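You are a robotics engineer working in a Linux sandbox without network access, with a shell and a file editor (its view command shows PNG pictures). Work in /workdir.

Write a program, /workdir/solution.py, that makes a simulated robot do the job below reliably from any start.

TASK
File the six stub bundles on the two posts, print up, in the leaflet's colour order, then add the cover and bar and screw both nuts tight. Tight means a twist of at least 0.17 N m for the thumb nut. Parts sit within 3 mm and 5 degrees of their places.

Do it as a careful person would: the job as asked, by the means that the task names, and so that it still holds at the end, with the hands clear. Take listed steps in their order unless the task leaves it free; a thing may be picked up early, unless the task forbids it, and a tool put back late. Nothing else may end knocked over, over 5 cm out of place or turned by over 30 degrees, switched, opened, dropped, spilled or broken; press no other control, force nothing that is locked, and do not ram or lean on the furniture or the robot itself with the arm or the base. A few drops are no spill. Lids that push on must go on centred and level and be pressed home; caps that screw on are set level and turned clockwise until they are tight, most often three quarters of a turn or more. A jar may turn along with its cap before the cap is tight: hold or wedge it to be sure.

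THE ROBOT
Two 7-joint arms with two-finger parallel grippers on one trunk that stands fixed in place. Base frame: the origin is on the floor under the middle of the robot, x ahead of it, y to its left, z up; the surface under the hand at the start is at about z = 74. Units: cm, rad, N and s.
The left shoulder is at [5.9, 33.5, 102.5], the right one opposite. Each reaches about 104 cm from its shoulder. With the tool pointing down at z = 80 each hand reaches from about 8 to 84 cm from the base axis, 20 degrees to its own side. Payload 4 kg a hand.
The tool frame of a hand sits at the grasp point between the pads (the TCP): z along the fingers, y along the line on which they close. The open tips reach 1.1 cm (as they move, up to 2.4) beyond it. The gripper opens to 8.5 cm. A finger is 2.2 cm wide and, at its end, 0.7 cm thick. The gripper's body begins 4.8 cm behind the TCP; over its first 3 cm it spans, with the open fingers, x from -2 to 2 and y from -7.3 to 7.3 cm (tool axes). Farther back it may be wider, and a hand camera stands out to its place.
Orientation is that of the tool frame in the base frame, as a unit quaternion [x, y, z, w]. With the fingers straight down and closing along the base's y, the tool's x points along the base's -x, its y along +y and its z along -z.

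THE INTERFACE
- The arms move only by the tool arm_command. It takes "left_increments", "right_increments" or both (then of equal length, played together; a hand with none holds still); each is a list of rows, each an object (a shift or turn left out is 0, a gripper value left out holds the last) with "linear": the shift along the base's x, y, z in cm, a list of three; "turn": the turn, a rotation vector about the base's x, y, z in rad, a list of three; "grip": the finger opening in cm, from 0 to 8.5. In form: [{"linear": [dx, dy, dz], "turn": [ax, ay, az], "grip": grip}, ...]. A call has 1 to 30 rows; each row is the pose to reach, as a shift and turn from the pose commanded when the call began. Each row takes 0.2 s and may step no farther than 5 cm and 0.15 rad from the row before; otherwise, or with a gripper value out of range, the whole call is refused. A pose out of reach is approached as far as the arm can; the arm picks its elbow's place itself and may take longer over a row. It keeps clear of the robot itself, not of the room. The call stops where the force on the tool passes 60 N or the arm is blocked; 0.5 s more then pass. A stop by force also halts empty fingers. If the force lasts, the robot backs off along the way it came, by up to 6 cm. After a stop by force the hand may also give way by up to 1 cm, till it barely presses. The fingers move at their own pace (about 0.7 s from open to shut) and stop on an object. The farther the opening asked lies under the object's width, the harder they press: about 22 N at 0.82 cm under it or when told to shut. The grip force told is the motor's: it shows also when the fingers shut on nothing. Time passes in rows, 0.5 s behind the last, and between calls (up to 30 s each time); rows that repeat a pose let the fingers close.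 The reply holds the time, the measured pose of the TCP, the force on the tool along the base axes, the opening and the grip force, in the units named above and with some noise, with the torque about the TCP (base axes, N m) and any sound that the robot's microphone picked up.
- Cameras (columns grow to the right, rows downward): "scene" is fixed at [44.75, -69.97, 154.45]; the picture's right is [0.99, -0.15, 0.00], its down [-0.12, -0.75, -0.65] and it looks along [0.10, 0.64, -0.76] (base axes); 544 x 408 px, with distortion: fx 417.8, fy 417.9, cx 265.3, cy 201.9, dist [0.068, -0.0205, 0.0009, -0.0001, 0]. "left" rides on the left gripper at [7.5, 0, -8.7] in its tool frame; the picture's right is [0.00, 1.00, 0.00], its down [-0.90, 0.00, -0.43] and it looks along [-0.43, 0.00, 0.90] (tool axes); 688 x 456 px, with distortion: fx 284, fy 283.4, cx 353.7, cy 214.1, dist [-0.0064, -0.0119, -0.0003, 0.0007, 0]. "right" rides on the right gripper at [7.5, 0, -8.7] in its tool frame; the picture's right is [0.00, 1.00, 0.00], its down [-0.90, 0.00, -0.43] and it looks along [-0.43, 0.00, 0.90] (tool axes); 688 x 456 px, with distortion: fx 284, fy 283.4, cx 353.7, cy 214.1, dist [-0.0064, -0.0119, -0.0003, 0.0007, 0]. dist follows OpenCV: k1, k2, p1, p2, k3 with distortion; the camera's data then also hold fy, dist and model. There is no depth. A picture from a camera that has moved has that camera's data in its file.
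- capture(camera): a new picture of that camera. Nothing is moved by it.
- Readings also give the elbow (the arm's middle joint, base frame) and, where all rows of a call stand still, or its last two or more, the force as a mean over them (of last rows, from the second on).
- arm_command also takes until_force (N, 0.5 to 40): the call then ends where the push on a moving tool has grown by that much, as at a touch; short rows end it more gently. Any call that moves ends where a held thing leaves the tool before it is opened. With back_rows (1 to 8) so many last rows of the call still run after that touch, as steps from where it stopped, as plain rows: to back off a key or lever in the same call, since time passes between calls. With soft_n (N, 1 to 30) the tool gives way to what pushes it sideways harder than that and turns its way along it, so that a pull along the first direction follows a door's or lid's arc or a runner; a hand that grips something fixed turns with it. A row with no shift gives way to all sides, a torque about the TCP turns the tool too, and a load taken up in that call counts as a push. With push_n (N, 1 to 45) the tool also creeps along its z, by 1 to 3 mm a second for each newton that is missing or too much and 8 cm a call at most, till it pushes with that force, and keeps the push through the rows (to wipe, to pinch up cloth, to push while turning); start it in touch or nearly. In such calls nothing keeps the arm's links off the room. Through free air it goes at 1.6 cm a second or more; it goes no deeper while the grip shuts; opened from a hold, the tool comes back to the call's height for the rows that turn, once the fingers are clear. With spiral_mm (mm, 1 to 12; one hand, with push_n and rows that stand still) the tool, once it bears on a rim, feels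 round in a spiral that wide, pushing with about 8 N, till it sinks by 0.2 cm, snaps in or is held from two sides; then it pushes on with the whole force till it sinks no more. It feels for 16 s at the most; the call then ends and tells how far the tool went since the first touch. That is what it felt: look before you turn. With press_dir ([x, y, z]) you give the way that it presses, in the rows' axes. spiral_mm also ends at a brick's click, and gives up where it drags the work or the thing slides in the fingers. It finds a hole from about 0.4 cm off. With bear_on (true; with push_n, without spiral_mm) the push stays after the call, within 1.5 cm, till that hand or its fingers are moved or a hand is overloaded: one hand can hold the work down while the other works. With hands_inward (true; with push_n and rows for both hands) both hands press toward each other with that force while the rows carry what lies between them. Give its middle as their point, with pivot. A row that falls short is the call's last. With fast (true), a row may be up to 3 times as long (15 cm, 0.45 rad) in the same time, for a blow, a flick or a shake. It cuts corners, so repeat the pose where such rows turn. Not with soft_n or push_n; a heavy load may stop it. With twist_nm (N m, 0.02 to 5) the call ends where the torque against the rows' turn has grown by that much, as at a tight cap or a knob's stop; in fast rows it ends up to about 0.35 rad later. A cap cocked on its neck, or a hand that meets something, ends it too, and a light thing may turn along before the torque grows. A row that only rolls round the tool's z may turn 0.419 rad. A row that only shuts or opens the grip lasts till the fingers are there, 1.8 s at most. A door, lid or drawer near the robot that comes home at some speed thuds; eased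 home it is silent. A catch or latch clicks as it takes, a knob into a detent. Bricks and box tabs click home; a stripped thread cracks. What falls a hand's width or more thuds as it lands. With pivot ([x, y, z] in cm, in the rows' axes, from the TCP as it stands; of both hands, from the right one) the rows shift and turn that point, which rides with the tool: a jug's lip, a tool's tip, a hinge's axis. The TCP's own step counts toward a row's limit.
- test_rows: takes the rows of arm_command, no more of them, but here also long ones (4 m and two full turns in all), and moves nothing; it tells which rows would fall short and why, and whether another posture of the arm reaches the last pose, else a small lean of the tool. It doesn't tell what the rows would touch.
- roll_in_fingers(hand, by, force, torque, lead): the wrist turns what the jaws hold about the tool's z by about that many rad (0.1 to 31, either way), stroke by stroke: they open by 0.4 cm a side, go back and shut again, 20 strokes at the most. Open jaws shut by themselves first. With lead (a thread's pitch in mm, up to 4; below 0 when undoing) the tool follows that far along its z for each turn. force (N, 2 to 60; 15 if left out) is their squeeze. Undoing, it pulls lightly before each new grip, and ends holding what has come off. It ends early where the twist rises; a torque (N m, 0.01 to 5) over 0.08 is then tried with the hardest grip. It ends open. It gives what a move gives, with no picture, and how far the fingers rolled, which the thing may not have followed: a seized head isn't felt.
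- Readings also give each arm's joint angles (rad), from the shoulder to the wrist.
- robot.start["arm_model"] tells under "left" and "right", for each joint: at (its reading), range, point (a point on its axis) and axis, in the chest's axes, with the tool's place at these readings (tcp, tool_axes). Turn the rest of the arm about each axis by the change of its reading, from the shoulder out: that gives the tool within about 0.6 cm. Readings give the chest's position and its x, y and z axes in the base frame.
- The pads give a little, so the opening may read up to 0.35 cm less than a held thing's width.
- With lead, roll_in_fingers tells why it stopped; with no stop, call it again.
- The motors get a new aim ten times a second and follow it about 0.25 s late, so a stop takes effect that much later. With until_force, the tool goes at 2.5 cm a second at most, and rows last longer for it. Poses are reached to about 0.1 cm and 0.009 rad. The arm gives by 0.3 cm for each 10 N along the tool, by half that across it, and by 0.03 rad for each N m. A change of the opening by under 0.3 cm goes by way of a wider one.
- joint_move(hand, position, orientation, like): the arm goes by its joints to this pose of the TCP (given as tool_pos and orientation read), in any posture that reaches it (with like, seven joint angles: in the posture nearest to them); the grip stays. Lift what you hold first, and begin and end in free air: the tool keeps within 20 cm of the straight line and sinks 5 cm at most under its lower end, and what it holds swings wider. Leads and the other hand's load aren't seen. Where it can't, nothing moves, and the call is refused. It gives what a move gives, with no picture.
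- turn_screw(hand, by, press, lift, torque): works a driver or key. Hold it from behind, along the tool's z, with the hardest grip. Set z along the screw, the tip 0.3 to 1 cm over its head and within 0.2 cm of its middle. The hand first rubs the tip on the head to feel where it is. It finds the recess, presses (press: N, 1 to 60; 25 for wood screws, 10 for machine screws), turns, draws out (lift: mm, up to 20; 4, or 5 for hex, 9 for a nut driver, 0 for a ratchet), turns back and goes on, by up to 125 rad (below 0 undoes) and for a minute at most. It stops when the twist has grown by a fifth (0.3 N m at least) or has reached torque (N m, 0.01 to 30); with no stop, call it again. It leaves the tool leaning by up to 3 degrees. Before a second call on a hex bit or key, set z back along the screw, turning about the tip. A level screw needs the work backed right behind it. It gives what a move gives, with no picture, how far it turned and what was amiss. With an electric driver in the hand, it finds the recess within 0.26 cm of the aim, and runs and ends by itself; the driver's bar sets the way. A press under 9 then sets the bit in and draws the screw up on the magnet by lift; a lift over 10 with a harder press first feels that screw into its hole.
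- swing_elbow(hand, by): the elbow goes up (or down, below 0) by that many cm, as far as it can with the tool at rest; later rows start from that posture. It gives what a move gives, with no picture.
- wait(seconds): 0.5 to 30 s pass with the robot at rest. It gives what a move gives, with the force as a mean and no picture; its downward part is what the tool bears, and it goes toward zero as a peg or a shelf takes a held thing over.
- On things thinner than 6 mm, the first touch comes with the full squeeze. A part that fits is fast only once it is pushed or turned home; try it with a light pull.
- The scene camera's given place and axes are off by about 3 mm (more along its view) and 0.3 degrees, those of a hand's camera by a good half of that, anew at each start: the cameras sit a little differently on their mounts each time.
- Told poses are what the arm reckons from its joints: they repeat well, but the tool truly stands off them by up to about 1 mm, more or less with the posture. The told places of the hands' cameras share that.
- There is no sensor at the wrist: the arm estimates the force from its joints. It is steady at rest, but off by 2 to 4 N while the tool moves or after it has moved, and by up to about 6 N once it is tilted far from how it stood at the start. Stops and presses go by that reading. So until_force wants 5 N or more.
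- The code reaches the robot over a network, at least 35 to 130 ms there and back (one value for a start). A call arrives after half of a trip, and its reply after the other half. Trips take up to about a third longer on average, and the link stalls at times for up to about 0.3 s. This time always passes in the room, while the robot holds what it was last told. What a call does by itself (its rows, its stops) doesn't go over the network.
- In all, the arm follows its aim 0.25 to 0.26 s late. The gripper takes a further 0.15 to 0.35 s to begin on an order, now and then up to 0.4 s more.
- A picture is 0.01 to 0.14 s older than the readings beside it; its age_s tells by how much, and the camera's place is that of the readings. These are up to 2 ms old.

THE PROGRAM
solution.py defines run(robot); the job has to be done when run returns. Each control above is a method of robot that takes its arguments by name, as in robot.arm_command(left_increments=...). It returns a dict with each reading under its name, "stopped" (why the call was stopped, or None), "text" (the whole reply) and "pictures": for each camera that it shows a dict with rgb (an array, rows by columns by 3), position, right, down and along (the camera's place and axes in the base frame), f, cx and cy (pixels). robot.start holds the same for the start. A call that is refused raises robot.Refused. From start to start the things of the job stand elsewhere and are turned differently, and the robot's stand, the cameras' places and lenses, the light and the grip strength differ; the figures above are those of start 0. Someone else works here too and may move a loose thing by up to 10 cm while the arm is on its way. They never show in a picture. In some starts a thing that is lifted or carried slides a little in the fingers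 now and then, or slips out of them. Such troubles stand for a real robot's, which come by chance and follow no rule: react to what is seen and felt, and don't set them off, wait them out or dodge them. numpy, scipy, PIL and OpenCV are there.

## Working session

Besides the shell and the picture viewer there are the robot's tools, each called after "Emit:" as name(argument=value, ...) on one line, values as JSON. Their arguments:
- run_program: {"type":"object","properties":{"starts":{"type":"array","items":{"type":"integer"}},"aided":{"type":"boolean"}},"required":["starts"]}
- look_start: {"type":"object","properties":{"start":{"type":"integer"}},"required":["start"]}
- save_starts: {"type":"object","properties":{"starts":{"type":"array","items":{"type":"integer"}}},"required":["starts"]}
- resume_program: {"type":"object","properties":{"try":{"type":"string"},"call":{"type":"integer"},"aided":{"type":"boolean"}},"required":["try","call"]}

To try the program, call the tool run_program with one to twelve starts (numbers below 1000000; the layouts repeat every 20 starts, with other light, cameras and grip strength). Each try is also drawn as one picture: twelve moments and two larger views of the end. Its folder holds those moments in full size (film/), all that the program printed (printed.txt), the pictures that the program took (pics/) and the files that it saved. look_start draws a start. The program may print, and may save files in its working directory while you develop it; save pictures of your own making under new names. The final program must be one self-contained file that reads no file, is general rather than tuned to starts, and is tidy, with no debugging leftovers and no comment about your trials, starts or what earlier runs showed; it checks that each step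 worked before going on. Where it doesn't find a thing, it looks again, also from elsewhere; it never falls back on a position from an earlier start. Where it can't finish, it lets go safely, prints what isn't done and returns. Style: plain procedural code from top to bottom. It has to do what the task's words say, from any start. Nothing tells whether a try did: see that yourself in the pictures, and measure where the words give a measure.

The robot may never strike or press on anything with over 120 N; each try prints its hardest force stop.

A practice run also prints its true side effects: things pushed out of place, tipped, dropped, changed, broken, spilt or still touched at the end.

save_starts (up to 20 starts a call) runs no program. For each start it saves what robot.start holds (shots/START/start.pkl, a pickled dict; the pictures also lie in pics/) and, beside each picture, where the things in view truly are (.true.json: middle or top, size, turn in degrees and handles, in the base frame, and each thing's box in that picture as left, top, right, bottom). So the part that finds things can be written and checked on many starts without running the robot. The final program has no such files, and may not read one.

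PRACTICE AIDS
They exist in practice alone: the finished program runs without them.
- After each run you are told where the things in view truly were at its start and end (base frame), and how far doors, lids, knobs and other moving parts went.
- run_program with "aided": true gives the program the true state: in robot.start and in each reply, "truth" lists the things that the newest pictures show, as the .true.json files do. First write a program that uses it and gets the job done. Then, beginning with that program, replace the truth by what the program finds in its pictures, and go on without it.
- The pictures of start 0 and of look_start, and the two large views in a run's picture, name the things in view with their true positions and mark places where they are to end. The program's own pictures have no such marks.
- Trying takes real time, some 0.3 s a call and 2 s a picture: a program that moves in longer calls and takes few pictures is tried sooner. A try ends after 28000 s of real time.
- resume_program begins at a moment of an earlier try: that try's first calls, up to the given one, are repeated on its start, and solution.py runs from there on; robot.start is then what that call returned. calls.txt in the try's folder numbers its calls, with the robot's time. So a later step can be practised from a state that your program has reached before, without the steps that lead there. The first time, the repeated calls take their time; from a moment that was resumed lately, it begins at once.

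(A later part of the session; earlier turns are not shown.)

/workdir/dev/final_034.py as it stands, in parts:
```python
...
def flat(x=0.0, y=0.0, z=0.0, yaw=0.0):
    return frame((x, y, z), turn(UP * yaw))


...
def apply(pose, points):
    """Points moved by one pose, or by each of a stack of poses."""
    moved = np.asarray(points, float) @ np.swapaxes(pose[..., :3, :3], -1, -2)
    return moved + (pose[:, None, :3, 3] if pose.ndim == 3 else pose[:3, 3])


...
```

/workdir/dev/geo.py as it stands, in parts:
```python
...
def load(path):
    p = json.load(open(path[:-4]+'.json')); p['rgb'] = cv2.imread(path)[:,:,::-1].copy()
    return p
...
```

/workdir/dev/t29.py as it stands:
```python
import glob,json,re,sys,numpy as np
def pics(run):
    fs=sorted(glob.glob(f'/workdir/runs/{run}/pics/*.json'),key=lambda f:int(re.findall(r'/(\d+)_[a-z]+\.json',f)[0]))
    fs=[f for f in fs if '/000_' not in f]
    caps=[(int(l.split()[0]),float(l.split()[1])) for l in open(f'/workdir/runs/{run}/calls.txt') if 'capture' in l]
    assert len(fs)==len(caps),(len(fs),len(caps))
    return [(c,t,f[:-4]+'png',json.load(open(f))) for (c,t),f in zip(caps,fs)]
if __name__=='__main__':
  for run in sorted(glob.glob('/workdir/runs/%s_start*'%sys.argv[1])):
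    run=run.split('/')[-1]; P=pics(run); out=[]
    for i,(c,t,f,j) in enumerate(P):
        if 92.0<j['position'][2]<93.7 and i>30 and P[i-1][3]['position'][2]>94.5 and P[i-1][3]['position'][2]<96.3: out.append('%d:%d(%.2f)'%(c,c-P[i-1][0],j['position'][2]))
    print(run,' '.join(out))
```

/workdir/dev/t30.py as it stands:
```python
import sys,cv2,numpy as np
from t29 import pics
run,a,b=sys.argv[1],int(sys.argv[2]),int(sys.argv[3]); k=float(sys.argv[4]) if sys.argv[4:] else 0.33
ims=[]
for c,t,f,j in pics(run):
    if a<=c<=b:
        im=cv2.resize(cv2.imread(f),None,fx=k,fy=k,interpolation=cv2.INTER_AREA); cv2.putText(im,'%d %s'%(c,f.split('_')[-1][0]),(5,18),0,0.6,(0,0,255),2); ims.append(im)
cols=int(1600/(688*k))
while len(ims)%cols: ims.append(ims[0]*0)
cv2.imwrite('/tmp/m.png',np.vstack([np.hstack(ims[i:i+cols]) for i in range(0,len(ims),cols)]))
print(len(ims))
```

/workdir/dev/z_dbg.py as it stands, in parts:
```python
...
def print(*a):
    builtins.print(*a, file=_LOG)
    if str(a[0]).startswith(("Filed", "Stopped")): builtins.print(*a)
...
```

View /tmp/f261.png

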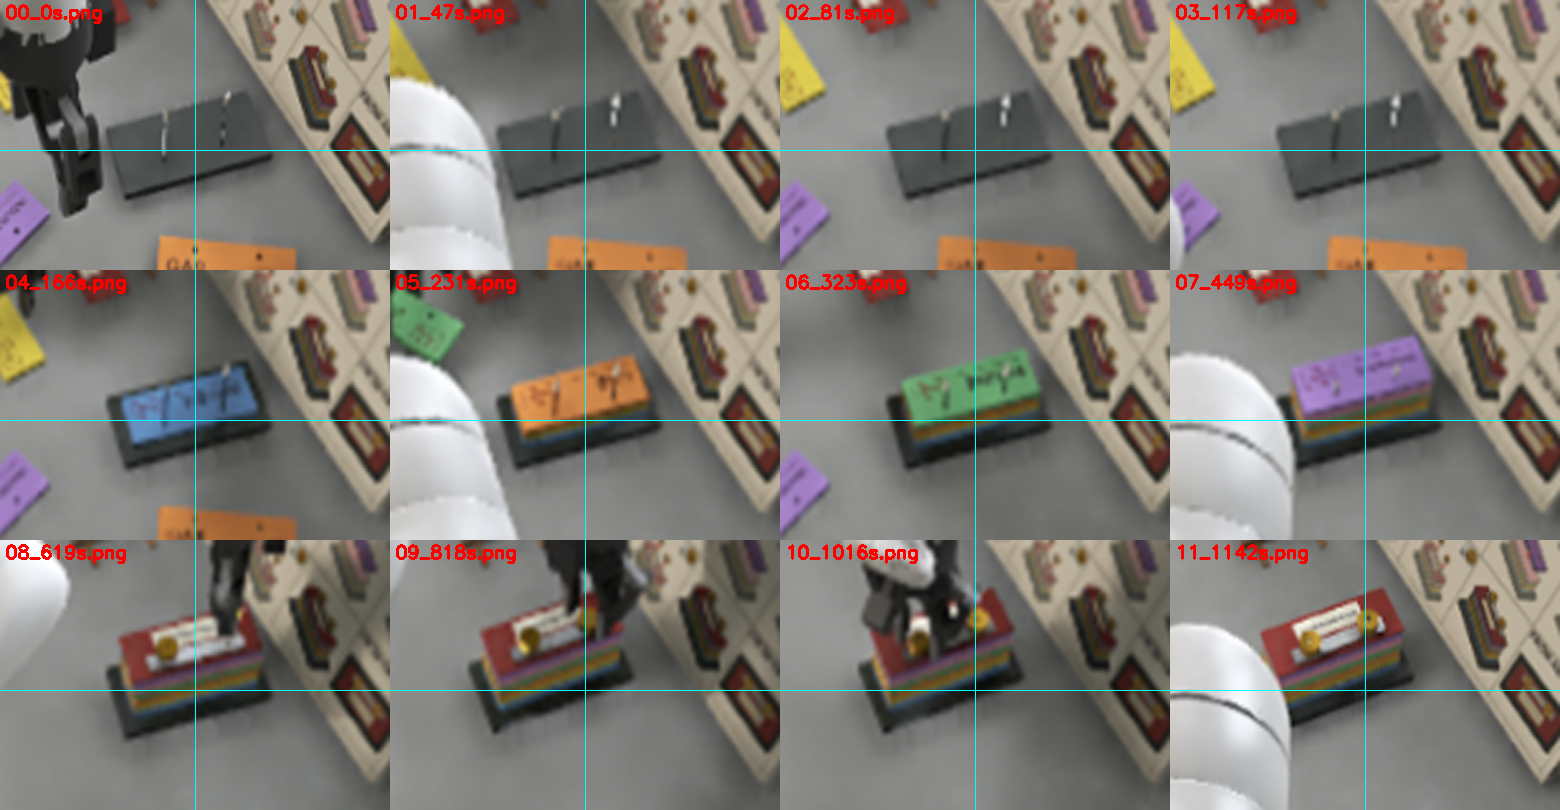

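View /tmp/last035.png

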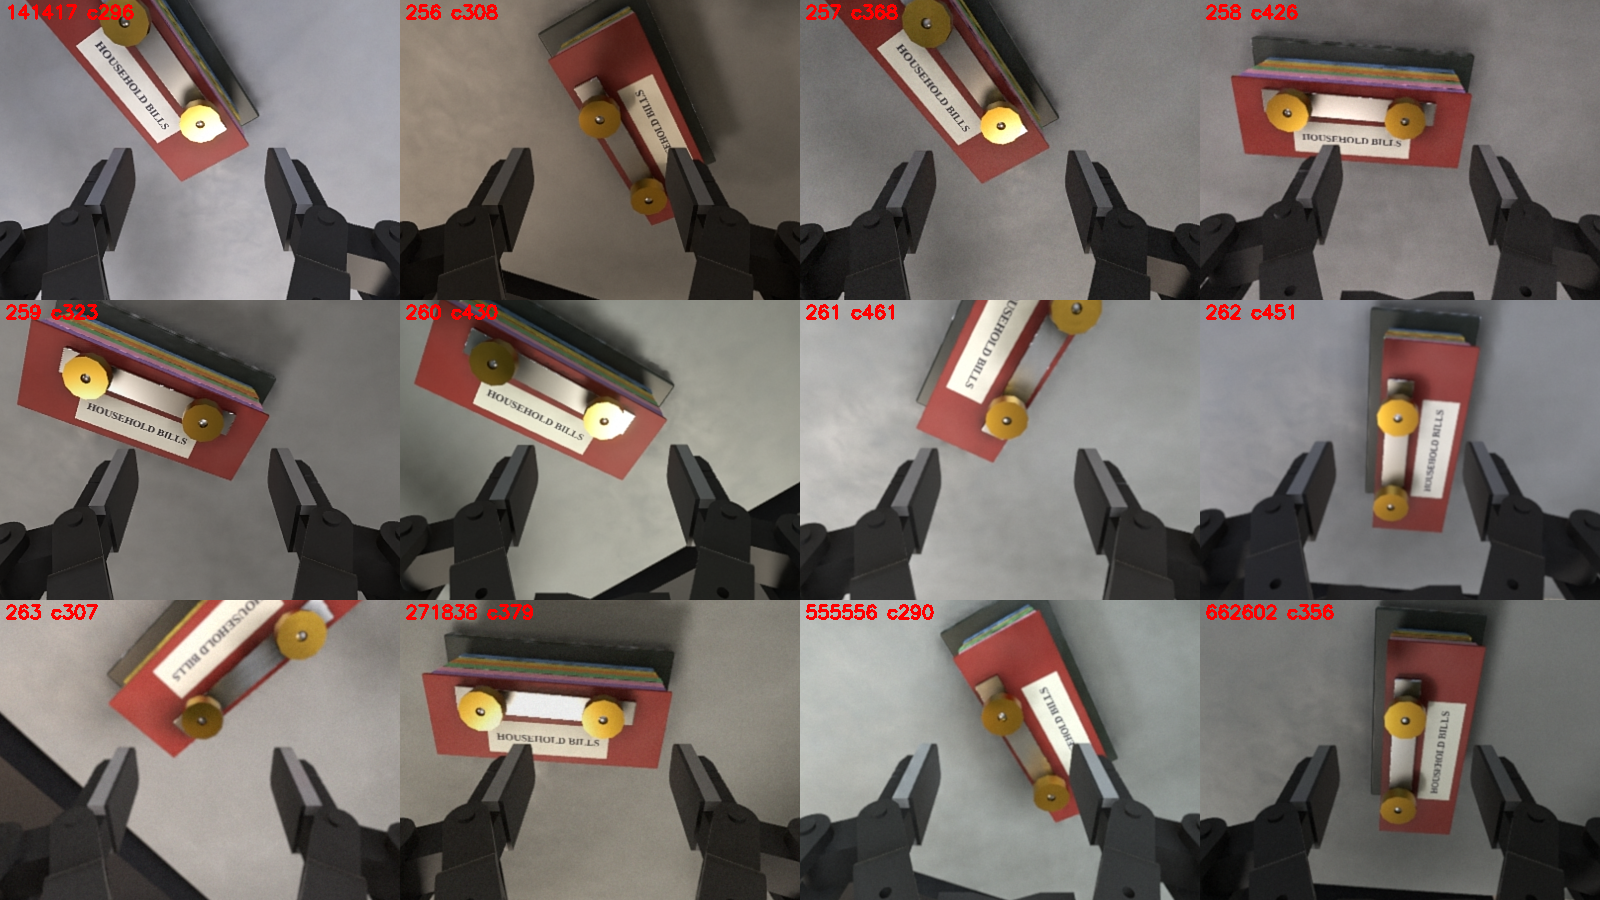

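```bash
cd /workdir; awk '$2>560' runs/035_start261/calls.txt | cut -c1-260 | head -70; sed -n 1700,1874p solution.py
```

```text
356 561.9 s arm_command
357 563.0 s arm_command
358 563.1 s capture
359 566.0 s arm_command
360 566.1 s capture
361 567.3 s arm_command
362 570.2 s arm_command
363 571.0 s arm_command
364 572.9 s arm_command
365 573.0 s capture
366 574.3 s arm_command
367 576.8 s arm_command
368 576.9 s capture
369 578.0 s arm_command
370 579.0 s arm_command
371 581.2 s arm_command
372 582.0 s arm_command
373 582.0 s capture
374 583.8 s arm_command
375 584.7 s arm_command
376 584.8 s capture
377 588.2 s arm_command
378 588.3 s capture
379 590.1 s arm_command
380 593.1 s arm_command
381 593.9 s arm_command
382 595.8 s arm_command
383 595.9 s capture
384 597.1 s arm_command
385 601.5 s arm_command
386 601.6 s capture
387 603.5 s arm_command
388 605.2 s arm_command
389 607.2 s arm_command
390 608.2 s arm_command
391 610.2 s arm_command
392 611.2 s arm_command
393 613.1 s arm_command
394 614.1 s arm_command
395 615.1 s arm_command
396 616.2 s arm_command
397 618.3 s arm_command
398 619.3 s arm_command
399 620.5 s arm_command
400 620.6 s capture
401 621.8 s arm_command
402 622.8 s arm_command
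403 624.8 s arm_command
404 625.6 s arm_command
405 625.7 s capture
406 627.8 s arm_command
407 628.8 s arm_command
408 628.8 s capture
409 632.9 s arm_command
410 633.0 s capture
411 634.6 s arm_command
412 637.0 s arm_command
413 638.0 s arm_command
414 639.0 s arm_command
415 640.0 s arm_command
416 703.9 s roll_in_fingers
417 775.0 s roll_in_fingers
418 803.7 s roll_in_fingers
419 806.3 s arm_command
420 807.5 s arm_command
421 809.7 s arm_command
422 810.6 s arm_command
423 812.5 s arm_command
424 812.6 s capture
425 814.3 s arm_command
            return True
    return False


def screw_down(job, post):
    """Turn the nut on this post; tells whether it withstood the torque and is felt to be down on the bar."""
    seat = (*POSTS[post], stack_height(job["stack"]) + SIZE["nut"][2])
    point = apply(job["things"]["file"], seat)
    hand = min(SIDE, key=lambda side: max(70, stretch(job, side, point)) + 0.5 * (side != job["hand"]))
    take_over(job, hand)
    yaw = bearing(job, hand, point) + np.pi
    travel(job, hand, within_reach(job, hand, tool_pose(point + 6 * UP, yaw)), grip=6.0)
    if not sight_file(job, look(job, hand)):
        raise Trouble("the file is not where it was")
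    point = apply(job["things"]["file"], seat)
    grasp = within_reach(job, hand, flat(*point, yaw) @ raised(grasp_of("nut"), 0.15))
    travel(job, hand, raised(grasp, 2.5), grip=opening_for("nut"))
    start = raised(grasp, 0.0 if post in job["tight"] else 0.45)
    if move(job, hand, start, step=0.4, touch=8.0):
        raise Trouble("a finger came down on something")
    centre_on(job, hand, start)
    for _ in range(4):
        job["now"] = job["robot"].roll_in_fingers(hand=hand, by=31.0, lead=THREAD_PITCH_MM, torque=ASKED_TORQUE)
        job["aim"][hand] = tool(job, hand)
        if job["now"]["stopped"] or job["aim"][hand][2, 3] < grasp[2, 3] - 0.15:
            break
    told = job["now"]["stopped"] or ""
    twisted = "torque asked for" in told or any(float(nm) >= ENOUGH_TORQUE for nm in re.findall(r"(\d\.\d+) N m", told))
    move(job, hand, raised(grasp, 2.2))
    set_grip(job, hand, 1.0)
    down = abs(feel_down(job, hand, 1.7) - point[2]) < 0.25
    rise(job, hand)
    return twisted and down


# ---------------------------------------------------------------- the job

def recover(job):
    """After a mishap: open the fingers that hold no load, lift the hand clear, and set down what is still held."""
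    if job["load"] and not holding(job):
        let_go(job)
    for hand in SIDE:
        if not load_of(job, hand) and job["now"][hand + "_grip_force"] > 2:
            set_grip(job, hand, min(8.5, job["now"][hand + "_width"] + 1.5))
    rise(job, job["hand"])
    park(job, OTHER[job["hand"]])
    if job["load"]:
        put_down(job, job["load"])


def prepare(job):
    """Read the leaflet, find the things and adjust the cameras, starting over after a mishap; gives the order."""
    for again in range(3):
        try:
            if again:
                recover(job)
            order = find_leaflet(job)
            missing = survey(job, ["file"] + PARTS)
            if missing:
                raise Trouble("not found: " + ", ".join(missing))
            corners = np.vstack([apply(job["things"][name], rim(kind_of(name))[:, :3]) for name in ["file"] + PARTS])
            job["area"] = cv2.convexHull(corners[:, :2].astype(np.float32))
            feel_table(job, job["hand"])
            for hand in (job["hand"], OTHER[job["hand"]]):
                calibrate(job, hand)
            survey(job, PARTS)
            examine_file(job)
            return order
        except (Trouble, job["robot"].Refused) as trouble:
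            print("preparing: %s" % trouble)
    raise Trouble("the work could not be prepared")


def carry(job, name):
    """Take the part to the file or, if it isn't held as that needs, to a handier place; tells whether it is filed."""
    load, square, overturned = pick_up(job, name)
    hand = load["hand"]
    choice = square and not overturned and choose_seat(job, hand, name, load["held"], tool(job, hand))
    if not choice:
        put_down(job, turn_over(job, load) if overturned else load)
        return False
    slide_down(job, load, find_posts(job, load, choice[0]))
    if kind_of(name) == "nut":
        # The post may draw the nut a little aside; one that it has not entered is pushed far up between the fingers.
        check_hold(look(job, hand), load, 0.42 + 0.02 * job["mishaps"])
    let_go(job)
    rise(job, hand)
    if not count_if_filed(job, look(job, hand), name):
        raise Trouble("it does not lie on the file")
    return True


def add_part(job, name):
    """Put one part on the file. The more often it can't even be lifted, the more is done before the next go."""
    job["mishaps"] = misses = 0
    job["unreached"].clear()
    for _ in range(24):
        try:
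            if job["mishaps"]:
                recover(job)
                if count_if_filed(job, examine_file(job), name):
                    return
                if misses in (2, 6):
                    survey(job, [other for other in PARTS if other in job["things"] and other != name])
                find_again(job, name)
                if misses in (3, 5, 7):
                    work_free(job, name)
            if carry(job, name):
                return
            job["mishaps"] = misses = 0
        except (Trouble, job["robot"].Refused) as trouble:
            print("%s: %s" % (name, trouble))
            job["mishaps"] += 1
            misses = 0 if job["load"] else misses + 1
            if misses > 10:
                break
    raise Trouble("%s could not be put on the file" % name)


def screw_tight(job, post):
    """Turn the nut on this post till it is tight, looking for the file anew after a go that failed."""
    for again in range(5):
        try:
            if again:
                recover(job)
                examine_file(job)
            if screw_down(job, post):
                job["tight"].add(post)
                return
        except (Trouble, job["robot"].Refused) as trouble:
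            print("tightening: %s" % trouble)
    job["tight"].discard(post)


def stand_back(job):
    """Empty the hands, if need be by lowering the load where it is, and take them out of the way."""
    for again in range(3):
        try:
            if again and holding(job):
                move(job, job["hand"], raised(tool(job, job["hand"]), -30), step=0.5, touch=7.0)
                let_go(job)
            recover(job)
            return park(job, job["hand"])
        except (Trouble, job["robot"].Refused) as trouble:
            print("standing back: %s" % trouble)


def new_job(robot):
    start = robot.start
    job = {"robot": robot, "now": start, "table": ROUGH_TABLE_HEIGHT, "hand": "right", "load": None,
           "things": {}, "stack": [], "nutted": set(), "tight": set(), "handled": set(), "searched": [],
           "unreached": [], "mishaps": 0, "correction": {hand: np.zeros(9) for hand in SIDE}}
    job["shoulder"] = {hand: np.add(start["chest position"], start["arm_model"][hand]["point"][0][:2] + [0.0])
                       for hand in SIDE}
    job["mount"] = {hand: inverse(tool(job, hand)) @ told_camera_pose(start["pictures"][hand]) for hand in SIDE}
    job["aim"] = {hand: tool(job, hand) for hand in SIDE}
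    return job


def run(robot):
    job = new_job(robot)
    try:
        order = prepare(job)
        for name in order + PARTS[len(order):]:
            add_part(job, name)
        # Each nut is tried once more when both are down.
        for post in (0, 1, 0, 1):
            screw_tight(job, post)
        if len(job["tight"]) < len(POSTS):
            raise Trouble("a nut did not come tight")
        print("Filed %s, the cover and the bar; both nuts are tight." % ", ".join(order))
    except (Trouble, robot.Refused) as trouble:
        print("Stopped: %s. Not on the file: %s. Nuts not tight: %d." % (
            trouble, ", ".join(name for name in PARTS if name not in job["stack"]) or "nothing", 2 - len(job["tight"])))
    stand_back(job)
```

```bash
cd /workdir/dev; awk '$2>810' ../runs/035_start261/calls.txt | tr '\n' ';' | sed 's/arm_command/a/g'; echo; cat > t32.py <<'E'
import glob,cv2,numpy as np,re
from t29 import pics
for run in sorted(glob.glob('/workdir/runs/0[23]*_start*')):
    r=run.split('/')[-1]
    try: P=pics(r)
    except Exception as e: continue
    calls=[l.split() for l in open(run+'/calls.txt')]
    rolls=[int(c[0]) for c in calls if 'roll_in_fingers' in c]
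    if not rolls: continue
    firsts=[c for c in rolls if c-1 not in rolls]
    pos=[]
    for c in firsts:
        q=[p for p in P if p[0]<c]
        if q: pos.append(np.array(q[-1][3]['position']))
    if len(pos)>=4:
        n=int(r.split('start')[1].split('_')[0])
        d=np.linalg.norm(pos[2]-pos[0]); e=np.linalg.norm(pos[3]-pos[1])
        if max(d,e)>0.25 or n%20==1: print(r,n%20,np.round(pos[2]-pos[0],2),np.round(pos[3]-pos[1],2))
E
python t32.py; python - <<'E'
import cv2,numpy as np
a=[cv2.imread('/workdir/runs/035_start261/film/'+f) for f in ('08_619s.png','09_818s.png')]
print(a[0].shape)
h,w=a[0].shape[:2]
cv2.imwrite('/tmp/a.png',np.hstack([cv2.resize(i[:int(h*.6),int(w*.35):int(w*.9)],None,fx=2.2,fy=2.2,interpolation=cv2.INTER_CUBIC) for i in a]))
E
```

```text
422 810.6 s a;423 812.5 s a;424 812.6 s capture;425 814.3 s a;426 814.4 s capture;427 815.7 s a;428 817.5 s a;429 818.5 s a;430 819.5 s a;431 820.5 s a;432 871.7 s roll_in_fingers;433 873.0 s a;434 874.2 s a;435 876.6 s a;436 877.6 s a;437 879.0 s a;438 879.1 s capture;439 880.6 s a;440 882.4 s a;441 883.4 s a;442 945.7 s roll_in_fingers;443 1016.2 s roll_in_fingers;444 1079.9 s roll_in_fingers;445 1083.7 s a;446 1084.9 s a;447 1087.2 s a;448 1088.2 s a;449 1089.8 s a;450 1089.9 s capture;451 1091.7 s a;452 1093.7 s a;453 1094.7 s a;454 1095.7 s a;455 1107.8 s roll_in_fingers;456 1108.9 s a;457 1110.3 s a;458 1112.9 s a;459 1113.8 s a;460 1115.4 s a;461 1115.5 s capture;462 1116.6 s a;463 1118.5 s a;464 1119.5 s a;465 1133.1 s roll_in_fingers;466 1134.4 s a;467 1135.8 s a;468 1138.1 s a;469 1139.0 s a;470 1142.4 s a;
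024_start220 0 [-7.19 -3.24  0.12] [-7.22 -3.08 -0.09]
024_start221 1 [-6.55  2.15 -0.37] [-6.48  2.02 -0.39]
024_start224 4 [ 7.01 -1.77  0.09] [ 0.   -0.06 -0.05]
024_start226 6 [-0.15 -0.2   0.05] [ 0.09 -0.03 -0.03]
032_start235 15 [5.87 4.2  0.35] [ 0.06  0.04 -0.03]
032_start237 17 [-7.16 -0.98  0.2 ] [-7.15 -1.05 -0.01]
032_start238 18 [ 0.15 -7.76  0.1 ] [-0.09  0.06 -0.01]
032_start512340 0 [-7.12 -3.03  0.11] [ 7.16  2.94 -0.1 ]
032_start88881 1 [-0.03 -0.12  0.07] [ 0.05 -0.07  0.  ]
032_start909102 2 [6.92 0.16 0.07] [6.97 0.19 0.02]
034_start246 6 [-0.1  -0.28  0.05] [-0.06 -0.13  0.03]
034_start251 11 [ 6.1  -4.2   0.11] [0.19 0.08 0.02]
034_start31415 15 [5.82 4.13 0.35] [-0.02  0.01 -0.11]
035_start258 18 [ 0.28 -7.89 -0.03] [-0.11  7.81  0.02]
035_start261 1 [-8.8   4.78 -0.31] [ 0.02 -0.03  0.06]
035_start271838 18 [0.07 0.01 0.04] [-0.13 -7.88  0.07]
(400, 640, 3)
```

View /tmp/a.png

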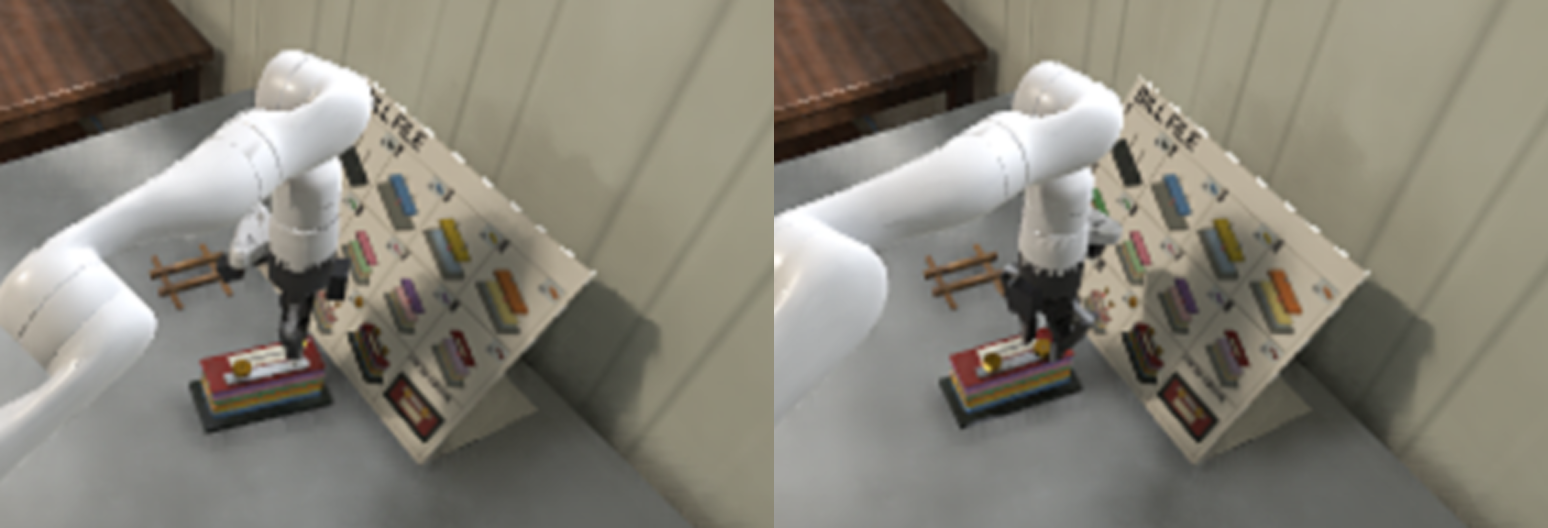

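```bash
cd /workdir; grep -n "THREAD_PITCH_MM\|ASKED_TORQUE\|ENOUGH_TORQUE" solution.py | head -5; cmp solution.py dev/final_034.py && python - <<'E'
import importlib.util
s=importlib.util.spec_from_file_location('s','/workdir/dev/final_034.py'); m=importlib.util.module_from_spec(s); s.loader.exec_module(m)
open('/workdir/solution.py','w').write('''
def show(r):
    print({k: r[k] for k in r if k.startswith("right") or k in ("time_s", "stopped")})
def run(robot):
    show(robot.start)
    for i in range(3):
        r = robot.roll_in_fingers(hand="right", by=31.0, lead=%r, torque=%r)
        show(r)
        print(r["text"][-420:])
        if r["stopped"]:
            break
    robot.capture(camera="scene")
    robot.capture(camera="right")
''' % (m.THREAD_PITCH_MM, m.ASKED_TORQUE))
E
cat solution.py
```

```text
28:THREAD_START, THREAD_PITCH_MM = 6.6, 0.8
29:ASKED_TORQUE, ENOUGH_TORQUE = 0.3, 0.24
1722:        job["now"] = job["robot"].roll_in_fingers(hand=hand, by=31.0, lead=THREAD_PITCH_MM, torque=ASKED_TORQUE)
1727:    twisted = "torque asked for" in told or any(float(nm) >= ENOUGH_TORQUE for nm in re.findall(r"(\d\.\d+) N m", told))

def show(r):
    print({k: r[k] for k in r if k.startswith("right") or k in ("time_s", "stopped")})
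def run(robot):
    show(robot.start)
    for i in range(3):
        r = robot.roll_in_fingers(hand="right", by=31.0, lead=0.8, torque=0.3)
        show(r)
        print(r["text"][-420:])
        if r["stopped"]:
            break
    robot.capture(camera="scene")
    robot.capture(camera="right")
```

Emit:
resume_program(try="035_start261", call=415)

```text
start 261: the program ran to its end; ended at 835 s after 5 calls; force stops 0; side effects: none; picture: runs/036_start261/film.png
truly, at the start (base frame, cm): two-post bill file middle [72.0, -9.6, 78.4], turned 168.0 degrees; blue stub bundle middle [34.5, -34.0, 74.4], turned 37.0 degrees; yellow stub bundle middle [56.9, 11.9, 74.4], turned -86.0 degrees; orange stub bundle middle [68.5, -23.9, 74.4], turned -33.0 degrees; green stub bundle middle [59.9, 32.3, 74.4], turned -66.0 degrees; pink stub bundle middle [43.4, 12.4, 74.4], turned -75.0 degrees; purple stub bundle middle [46.0, -9.2, 74.4], turned -161.0 degrees; red file cover middle [71.6, 15.8, 75.3], turned -96.0 degrees; clamp bar middle [78.6, 15.0, 75.4], turned -96.0 degrees; thumb nut middle [57.8, -39.6, 74.7], turned 72.0 degrees; thumb nut middle [69.6, -37.8, 74.7], turned -121.0 degrees; cover rest middle [74.4, 15.5, 74.6], turned -96.0 degrees
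truly, at the end (base frame, cm): two-post bill file middle [71.9, -9.7, 78.4], turned 167.0 degrees; blue stub bundle middle [72.0, -9.7, 75.8], turned 167.0 degrees; yellow stub bundle middle [72.0, -9.7, 76.7], turned 167.0 degrees; orange stub bundle middle [71.9, -9.7, 77.6], turned 167.0 degrees; green stub bundle middle [72.0, -9.7, 78.5], turned 168.0 degrees; pink stub bundle middle [72.0, -9.7, 79.4], turned 167.0 degrees; purple stub bundle middle [71.9, -9.7, 80.3], turned 168.0 degrees; red file cover middle [71.9, -9.7, 80.9], turned 167.0 degrees; clamp bar middle [71.5, -11.2, 81.3], turned 167.0 degrees; thumb nut middle [68.1, -10.5, 82.7], turned 84.0 degrees; thumb nut middle [75.0, -12.0, 82.2], turned -69.0 degrees; filing leaflet middle [93.8, -7.9, 87.3], turned -90.0 degrees; cover rest middle [74.4, 15.5, 74.6], turned -96.0 degrees
t the tool's z of": [2.967, -3.142]}
{'stopped': None, 'time_s': 702.7, 'right_tool_pos': [75.04, -11.91, 84.75], 'right_orientation': [-0.401, 0.916, -0.006, 0.008], 'right_force': [-1.3, 0.1, 1.1], 'right_mean force': [-1.59, 0.06, 0.01], 'right_torque': [-0.13, -0.11, 0.0], 'right_width': 3.72, 'right_grip_force': 0.1, 'right_joint angles': [0.316, 1.272, 0.15, 0.267, -0.133, 1.588, -2.594], 'right_elbow': [44.41, -21.02, 114.7]}
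ation: [-0.401, 0.916, -0.006, 0.008]
right_force: [-1.3, 0.1, 1.1]
right_mean force: [-1.59, 0.06, 0.01]
right_torque: [-0.13, -0.11, 0.0]
right_width: 3.72
right_grip_force: 0.1
right_joint angles: [0.316, 1.272, 0.15, 0.267, -0.133, 1.588, -2.594]
right_elbow: [44.41, -21.02, 114.7]
chest position: [0.02, 0.0, 102.49]
chest axes: [[1.0, 0.0, 0.0], [0.0, 1.0, 0.0], [0.0, 0.0, 1.0]]
fingers rolled: 15.184
strokes: 6
{'stopped': None, 'time_s': 773.9, 'right_tool_pos': [74.99, -11.9, 84.58], 'right_orientation': [-0.316, 0.949, -0.006, 0.003], 'right_force': [-1.3, 0.0, -1.4], 'right_mean force': [-0.94, -0.05, -1.91], 'right_torque': [-0.07, -0.16, -0.08], 'right_width': 3.53, 'right_grip_force': 0.1, 'right_joint angles': [0.319, 1.297, 0.199, 0.218, -0.18, 1.625, -2.775], 'right_elbow': [44.69, -20.82, 113.81]}
 [-0.316, 0.949, -0.006, 0.003]
right_force: [-1.3, 0.0, -1.4]
right_mean force: [-0.94, -0.05, -1.91]
right_torque: [-0.07, -0.16, -0.08]
right_width: 3.53
right_grip_force: 0.1
right_joint angles: [0.319, 1.297, 0.199, 0.218, -0.18, 1.625, -2.775]
right_elbow: [44.69, -20.82, 113.81]
chest position: [0.02, 0.0, 102.49]
chest axes: [[1.0, 0.0, 0.0], [0.0, 1.0, 0.0], [0.0, 0.0, 1.0]]
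fingers rolled: 15.882
strokes: 6
{'stopped': None, 'time_s': 835.2, 'right_tool_pos': [75.04, -12.04, 84.55], 'right_orientation': [0.997, -0.082, 0.006, 0.007], 'right_force': [0.2, -1.0, 1.0], 'right_mean force': [0.12, -0.95, 1.1], 'right_torque': [0.01, 0.04, 0.01], 'right_width': 3.48, 'right_grip_force': 0.0, 'right_joint angles': [0.302, 1.3, 0.026, 0.213, -0.009, 1.621, -0.461], 'right_elbow': [44.89, -21.4, 113.7]}
orientation: [0.997, -0.082, 0.006, 0.007]
right_force: [0.2, -1.0, 1.0]
right_mean force: [0.12, -0.95, 1.1]
right_torque: [0.01, 0.04, 0.01]
right_width: 3.48
right_grip_force: 0.0
right_joint angles: [0.302, 1.3, 0.026, 0.213, -0.009, 1.621, -0.461]
right_elbow: [44.89, -21.4, 113.7]
chest position: [0.02, 0.0, 102.49]
chest axes: [[1.0, 0.0, 0.0], [0.0, 1.0, 0.0], [0.0, 0.0, 1.0]]
fingers rolled: 7.086
strokes: 6
```

```bash
cd /workdir; cp solution.py dev/diag1.py; cp dev/final_034.py solution.py; head -c 900 runs/036_start261/printed.txt; echo; sed -n 683,737p solution.py; sed -n 790,932p solution.py; cd dev; python t30.py 035_start261 405 440 0.7
```

```text
{'stopped': None, 'time_s': 640.0, 'right_tool_pos': [75.02, -11.91, 84.74], 'right_orientation': [0.989, 0.147, 0.006, 0.001], 'right_force': [-1.0, -1.1, 0.4], 'right_torque': [0.03, -0.11, 0.08], 'right_width': 3.79, 'right_grip_force': 0.1, 'right_joint angles': [0.271, 1.295, -0.264, 0.241, 0.258, 1.602, -0.037], 'right_elbow': [45.11, -22.78, 114.1], "right joints allow a turn about the tool's z of": [2.967, -3.142]}
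{'stopped': None, 'time_s': 702.7, 'right_tool_pos': [75.04, -11.91, 84.75], 'right_orientation': [-0.401, 0.916, -0.006, 0.008], 'right_force': [-1.3, 0.1, 1.1], 'right_mean force': [-1.59, 0.06, 0.01], 'right_torque': [-0.13, -0.11, 0.0], 'right_width': 3.72, 'right_grip_force': 0.1, 'right_joint angles': [0.316, 1.272, 0.15, 0.267, -0.133, 1.588, -2.594], 'right_elbow': [44.41, -21.02, 114.7]}
ation: [-0.401, 0.916, -0.006, 0.008]
right_force: [-1.3, 0.1, 1.1]
right
def tool_pose(position, yaw, lean=(0, 0, 0)):
    return frame(position, turn(lean) @ turn(UP * yaw) @ DOWN)


def lean_and_yaw(pose):
    axis = np.cross(-UP, pose[:3, 2])
    lean = unit(axis) * np.arctan2(length(axis), -pose[2, 2])
    return lean, yaw_of(turn(-lean) @ pose[:3, :3] @ DOWN)


def wrist_way(job, hand, pose):
    """From the shoulder to the wrist, with the tool at this pose."""
    return pose[..., :3, 3] - WRIST_TO_TOOL * pose[..., :3, 2] - job["shoulder"][hand]


def bearing(job, hand, point):
    way = point - job["shoulder"][hand]
    return np.arctan2(way[1], way[0])


def stretch(job, hand, point):
    return length((point - job["shoulder"][hand])[:2])


def wrist_posture(job, hand, pose):
    """With the elbow up: the sine of the wrist's downward bend, and the hand's roll from mid-range."""
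    way = wrist_way(job, hand, pose)
    cosine = (way @ way + FOREARM ** 2 - UPPER_ARM ** 2) / (2 * length(way) * FOREARM)
    aside = unit(np.cross(UP, way))
    hinge = np.cross(turn(aside * np.arccos(np.clip(cosine, -1, 1))) @ unit(way), pose[:3, 2])
    return hinge @ aside, np.arctan2(hinge @ pose[:3, 0], -hinge @ pose[:3, 1])


def roll_of(job, hand):
    return -SIDE[hand] * job["now"][hand + "_joint angles"][6]


def reachable(job, hand, pose):
    if not WRIST_REACH[0] < length(wrist_way(job, hand, pose)) <= WRIST_REACH[1]:
        return False
    bend, roll = wrist_posture(job, hand, pose)
    missed = any(side == hand and np.less(apart(pose, goal), (7.0, 0.5)).all() for side, goal in job["unreached"])
    return bend > 0.3 and abs(roll) < 2.85 and not missed


def within_reach(job, hand, pose, pivot=(0, 0, 2.0)):
    """The pose, leaned outward about a point of the tool by as much as the arm's length calls for."""
    point = apply(pose, pivot)
    for _ in range(250):
        way = wrist_way(job, hand, pose)
        if length(way) <= WRIST_REACH[1]:
            break
        pose = frame(point, turn(0.004 * unit(np.cross(way, UP)))) @ frame(-point) @ pose
    return pose

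def send(job, hand, rows, **options):
    job["now"] = job["robot"].arm_command(**{hand + "_increments": rows}, **options)
    return job["now"]["stopped"]


def load_of(job, hand):
    return job["load"] if job["load"] and job["load"]["hand"] == hand else None


def holding(job):
    load = job["load"]
    return bool(load) and job["now"][load["hand"] + "_width"] > load["width"] - 0.3


def path(job, hand, corners, step=4.5):
    """Tool poses, a row apart, from the present one through the corners; the hand rolls the way it can."""
    start, poses = tool(job, hand), []
    roll = roll_of(job, hand) + wrap(wrist_posture(job, hand, start)[1] - roll_of(job, hand))
    for goal in corners:
        (lean, yaw), (new_lean, new_yaw) = lean_and_yaw(start), lean_and_yaw(goal)
        way, swing = goal[:3, 3] - start[:3, 3], wrap(new_yaw - yaw)
        if abs(swing) > 0.1 or length(way[:2]) > 3:
            new_roll = wrist_posture(job, hand, goal)[1]
            needed = new_roll - roll + bearing(job, hand, goal[:3, 3]) - bearing(job, hand, start[:3, 3])
            swing, roll = needed + wrap(swing - needed), new_roll
        count = int(max(length(way) / step, (abs(swing) + length(new_lean - lean)) / 0.14)) + 1
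        poses += [tool_pose(start[:3, 3] + share * way, yaw + share * swing, lean + share * (new_lean - lean))
                  for share in np.arange(1, count + 1) / count]
        start = goal
    return poses


def follow(job, hand, poses, grip=None, touch=None):
    """Go through the poses. With touch (N), stop at a touch and tell whether there was one."""
    options = {"until_force": touch} if touch else {}
    for first in range(0, len(poses), 21):
        aim, piece = job["aim"][hand], poses[first:first + 21]
        rows = [{"linear": (pose[:3, 3] - aim[:3, 3]).tolist(), "turn": turn_of(pose @ inverse(aim)).tolist()}
                for pose in piece]
        if grip is not None and first == 0:
            rows[0]["grip"] = float(grip)
        stopped = send(job, hand, rows, **options)
        # Rows count from the commanded pose, which is known only through what was asked and what is measured.
        reached = tool(job, hand)
        distance, angle = apart(piece[-1], reached)
        job["aim"][hand] = reached if stopped or distance > 0.4 or angle > 0.02 else halfway(piece[-1], reached)
        if job["load"] and not holding(job):
            raise Trouble("it left the fingers")
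        if stopped and not touch:
            raise Trouble(stopped)
        if stopped:
            return True
    return False


def move(job, hand, goal, step=4.5, grip=None, touch=None):
    return follow(job, hand, path(job, hand, [goal], step), grip, touch)


def above_everything(job, hand, pose):
    """The pose, raised till the hand and its load would pass over the posts."""
    lowest = lowest_of(hand_balls(4.0, load_of(job, hand)), pose)
    return within_reach(job, hand, raised(pose, max(0.0, job["table"] + FILE_HEIGHT + 1.6 - lowest)))


def travel(job, hand, goal, grip=None):
    """Go to the goal by the first route that keeps clear of the known things, and come to rest."""
    start = tool(job, hand)
    first, last = above_everything(job, hand, start), above_everything(job, hand, goal)
    inward = [frame(-unit(wrist_way(job, hand, pose) * [1, 1, 0]) * 12 + 3 * UP) @ pose for pose in (first, last)]
    solids = obstacles(job, job["load"] and job["load"]["name"])
    shapes = [hand_balls(opening, load_of(job, hand)) for opening in {job["now"][hand + "_width"], grip} - {None}]
    enough = [min(1.5, clearance(solids, balls, np.array([start, goal])) - 0.1) for balls in shapes]

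    def room_on(way):
        poses = np.array(path(job, hand, way, 1.0))
        return np.minimum(enough, [clearance(solids, balls, poses) for balls in shapes]).sum()

    route = max([goal], [first, goal], [last, goal], [first, last, goal], [first, *inward, last, goal], key=room_on)
    follow(job, hand, path(job, hand, route) + [goal], grip)
    if apart(tool(job, hand), goal)[0] > 1.0 or apart(tool(job, hand), goal)[1] > 0.06:
        job["unreached"].append((hand, goal))
        raise Trouble("the %s arm fell short of its goal" % hand)


def centre_on(job, hand, goal):
    """Repeat a small move till the finger tips stand where the goal has them."""
    for _ in range(3):
        follow(job, hand, path(job, hand, [goal], 2.0) + [goal])
        off = apply(tool(job, hand), (0, 0, 2)) - apply(goal, (0, 0, 2))
        if length(off[:2]) < 0.05 and apart(tool(job, hand), goal)[1] < 0.008:
            return


def set_grip(job, hand, opening):
    send(job, hand, [{"grip": float(opening)}])


def rise(job, hand):
    pose = tool(job, hand)
    if apart(pose, above_everything(job, hand, pose))[0] > 0.5:
        follow(job, hand, path(job, hand, [within_reach(job, hand, raised(pose, 1.0)),
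                                           above_everything(job, hand, pose)]))


def wound_up(job, hand):
    """Whether the arm has drifted into a posture in which its joints run out of range."""
    angles = np.array(job["now"][hand + "_joint angles"])
    return angles[[1, 5]].min() < 0 or np.abs(angles[[0, 2, 4]]).max() > 2.0


def park(job, hand):
    """Take the hand aside, and unwind its arm there if need be."""
    place = job["shoulder"][hand] + [32, SIDE[hand] * 16, 0]
    ahead, roll = bearing(job, hand, place), np.clip(roll_of(job, hand), -2.4, 2.4)
    goal = tool_pose(place, ahead + np.pi + roll)
    if length(tool(job, hand)[:3, 3] - place) > 3:
        rise(job, hand)
        travel(job, hand, goal)
    if wound_up(job, hand):
        elbow_up = [-SIDE[hand] * float(ahead), 0.15, 0.0, 1.8, 0.0, 1.2, -SIDE[hand] * float(roll)]
        job["now"] = job["robot"].joint_move(hand=hand, position=place.tolist(), like=elbow_up,
                                             orientation=Rotation.from_matrix(goal[:3, :3]).as_quat().tolist())
        job["aim"][hand] = tool(job, hand)
        job["unreached"].clear()


def take_over(job, hand):
    """Make this hand the working one, with the other out of its way."""
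    park(job, OTHER[hand])
    job["hand"] = hand
    if wound_up(job, hand):
        park(job, hand)


def feel_down(job, hand, depth):
    """Lower the empty hand till it touches, by this depth at most; gives the height of the finger tips."""
    move(job, hand, raised(tool(job, hand), -depth), step=0.22, touch=7.0)
    return apply(tool(job, hand), finger_tips(job["now"][hand + "_width"]))[:, 2].min()


# ---------------------------------------------------------------- choosing grasps and places

6
```

View /tmp/m.png

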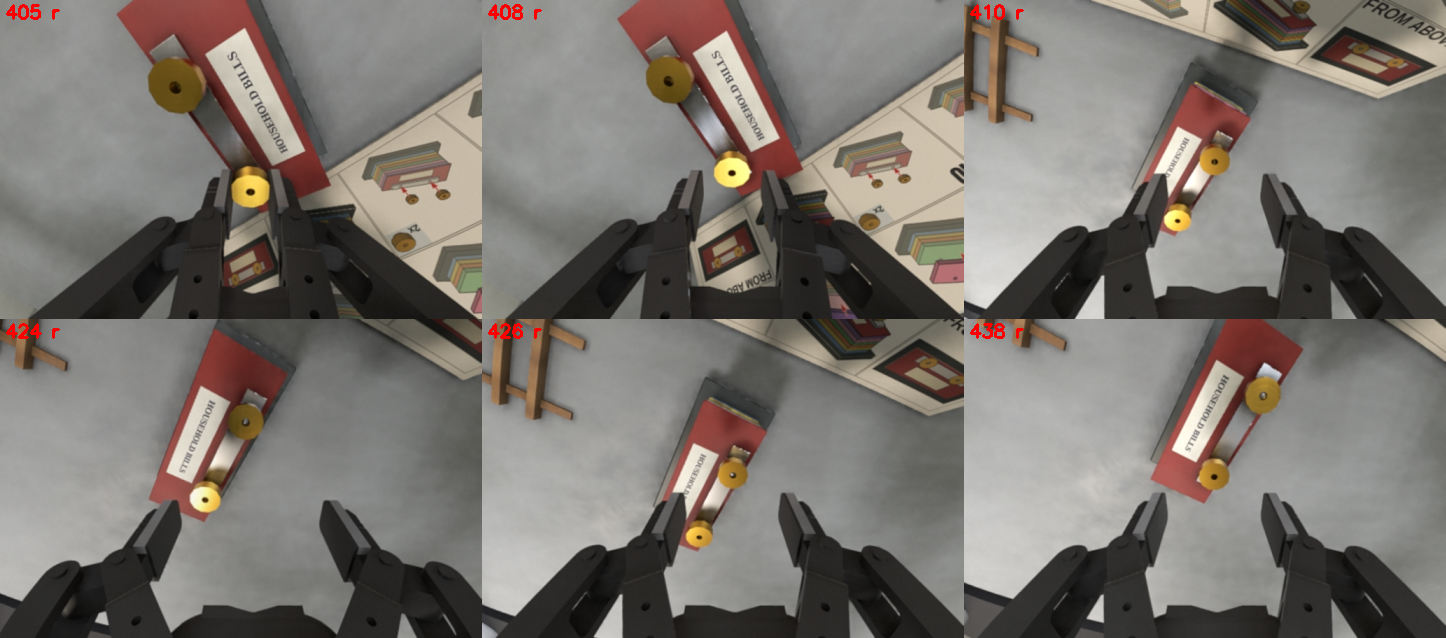

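```bash
cd /workdir; cat > solution.py <<'E'
def run(robot):
    robot.capture(camera="scene")
    robot.capture(camera="right")
    print("\n".join(l for l in robot.start["text"].split("\n") if not l.startswith(("left", "chest"))))
E
```

```text
(no output)
```

Emit:
resume_program(try="035_start261", call=418)

```text
start 261: the program ran to its end; ended at 804 s after 2 calls; force stops 0; side effects: none; picture: runs/037_start261/film.png
truly, at the start (base frame, cm): two-post bill file middle [72.0, -9.6, 78.4], turned 168.0 degrees; blue stub bundle middle [34.5, -34.0, 74.4], turned 37.0 degrees; yellow stub bundle middle [56.9, 11.9, 74.4], turned -86.0 degrees; orange stub bundle middle [68.5, -23.9, 74.4], turned -33.0 degrees; green stub bundle middle [59.9, 32.3, 74.4], turned -66.0 degrees; pink stub bundle middle [43.4, 12.4, 74.4], turned -75.0 degrees; purple stub bundle middle [46.0, -9.2, 74.4], turned -161.0 degrees; red file cover middle [71.6, 15.8, 75.3], turned -96.0 degrees; clamp bar middle [78.6, 15.0, 75.4], turned -96.0 degrees; thumb nut middle [57.8, -39.6, 74.7], turned 72.0 degrees; thumb nut middle [69.6, -37.8, 74.7], turned -121.0 degrees; cover rest middle [74.4, 15.5, 74.6], turned -96.0 degrees
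truly, at the end (base frame, cm): two-post bill file middle [69.8, -6.8, 78.4], turned 174.0 degrees; blue stub bundle middle [69.8, -6.8, 75.8], turned 174.0 degrees; yellow stub bundle middle [69.8, -6.7, 76.7], turned 174.0 degrees; orange stub bundle middle [69.7, -6.7, 77.6], turned 174.0 degrees; green stub bundle middle [69.8, -6.7, 78.5], turned 174.0 degrees; pink stub bundle middle [69.8, -6.8, 79.4], turned 174.0 degrees; purple stub bundle middle [69.8, -6.7, 80.3], turned 174.0 degrees; red file cover middle [69.8, -6.7, 80.9], turned 174.0 degrees; clamp bar middle [69.6, -8.4, 81.3], turned 174.0 degrees; thumb nut middle [66.2, -8.0, 82.7], turned 91.0 degrees; thumb nut middle [73.1, -8.8, 82.3], turned -10.0 degrees; filing leaflet middle [93.8, -7.9, 87.3], turned -90.0 degrees; cover rest middle [74.4, 15.5, 74.6], turned -96.0 degrees
time_s: 803.7
right_tool_pos: [74.66, -10.56, 84.27]
right_orientation: [0.927, -0.374, 0.005, 0.008]
right_force: [-0.5, 0.3, 0.5]
right_mean force: [-0.67, 0.51, 0.41]
right_torque: [-0.07, 0.01, 0.03]
right_width: 0.0
right_grip_force: 30.3
right_joint angles: [0.337, 1.351, 0.326, 0.101, -0.302, 1.698, -1.068]
right_elbow: [45.0, -19.92, 111.49]
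fingers rolled: 2.077
strokes: 2
stopped: the grip shut on nothing
```

```bash
cd /workdir; cp dev/final_034.py solution.py
```

```text
(no output)
```

```bash
cd /workdir; grep -n "WRIST_REACH\b.*=\|UPPER_ARM.*=\|WRIST_TO_TOOL.*=\|^POSTS" solution.py | head -5; python - <<'E'
import json,glob,pickle,numpy as np,importlib.util
s=importlib.util.spec_from_file_location('s','/workdir/dev/final_034.py'); m=importlib.util.module_from_spec(s); s.loader.exec_module(m)
res={}
for d in glob.glob('/workdir/shots/*'):
    n=int(d.split('/')[-1])
    st=pickle.load(open(d+'/start.pkl','rb'))
    sh={h:np.add(st["chest position"], list(st["arm_model"][h]["point"][0][:2]) + [0.0]) for h in m.SIDE}
    for f in glob.glob(d+'/**/*.true.json',recursive=True):
        t=json.load(open(f)); t=t if isinstance(t,list) else t.get('things',t)
        q=[x for x in t if 'bill file' in x['name']]
        if q:
            q=q[0]; k=[k for k in q if 'turn' in k][0]
            P=m.flat(*q['middle'],np.radians(q[k]))
            pts=[m.apply(P,(*p,0)) for p in m.POSTS]
            res.setdefault(n%20,[]).append(round(max(min(np.hypot(np.linalg.norm((p-sh[h])[:2]),84.5+m.WRIST_TO_TOOL-sh[h][2]) for h in sh) for p in pts),1)); break
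for k in sorted(res): print(k,min(res[k]),max(res[k]))
E
cat > solution.py <<'E'
import numpy as np
def show(r):
    print({k: r[k] for k in r if k in ("time_s", "stopped", "right_tool_pos", "right_orientation", "right_joint angles", "fingers rolled", "strokes")})
def run(robot):
    t = (0.024 * np.array([0.296, -0.955, 0])).tolist()
    show(robot.arm_command(right_increments=[{"turn": t}, {"turn": t}], pivot=[0, 0, -2.0]))
    for i in range(4):
        r = robot.roll_in_fingers(hand="right", by=31.0, lead=0.8, torque=0.3)
        show(r)
        if r["stopped"]:
            break
    robot.capture(camera="scene")
E
```

```text
21:POSTS = [(-3.5, 1.6), (3.5, 1.6)]
45:UPPER_ARM, FOREARM, WRIST_TO_TOOL = 42.08, 31.44, 30.95
46:WRIST_REACH = (27.0, 72.8)
721:    if not WRIST_REACH[0] < length(wrist_way(job, hand, pose)) <= WRIST_REACH[1]:Traceback (most recent call last):
  File "<stdin>", line 12, in <module>
IndexError: list index out of range
```

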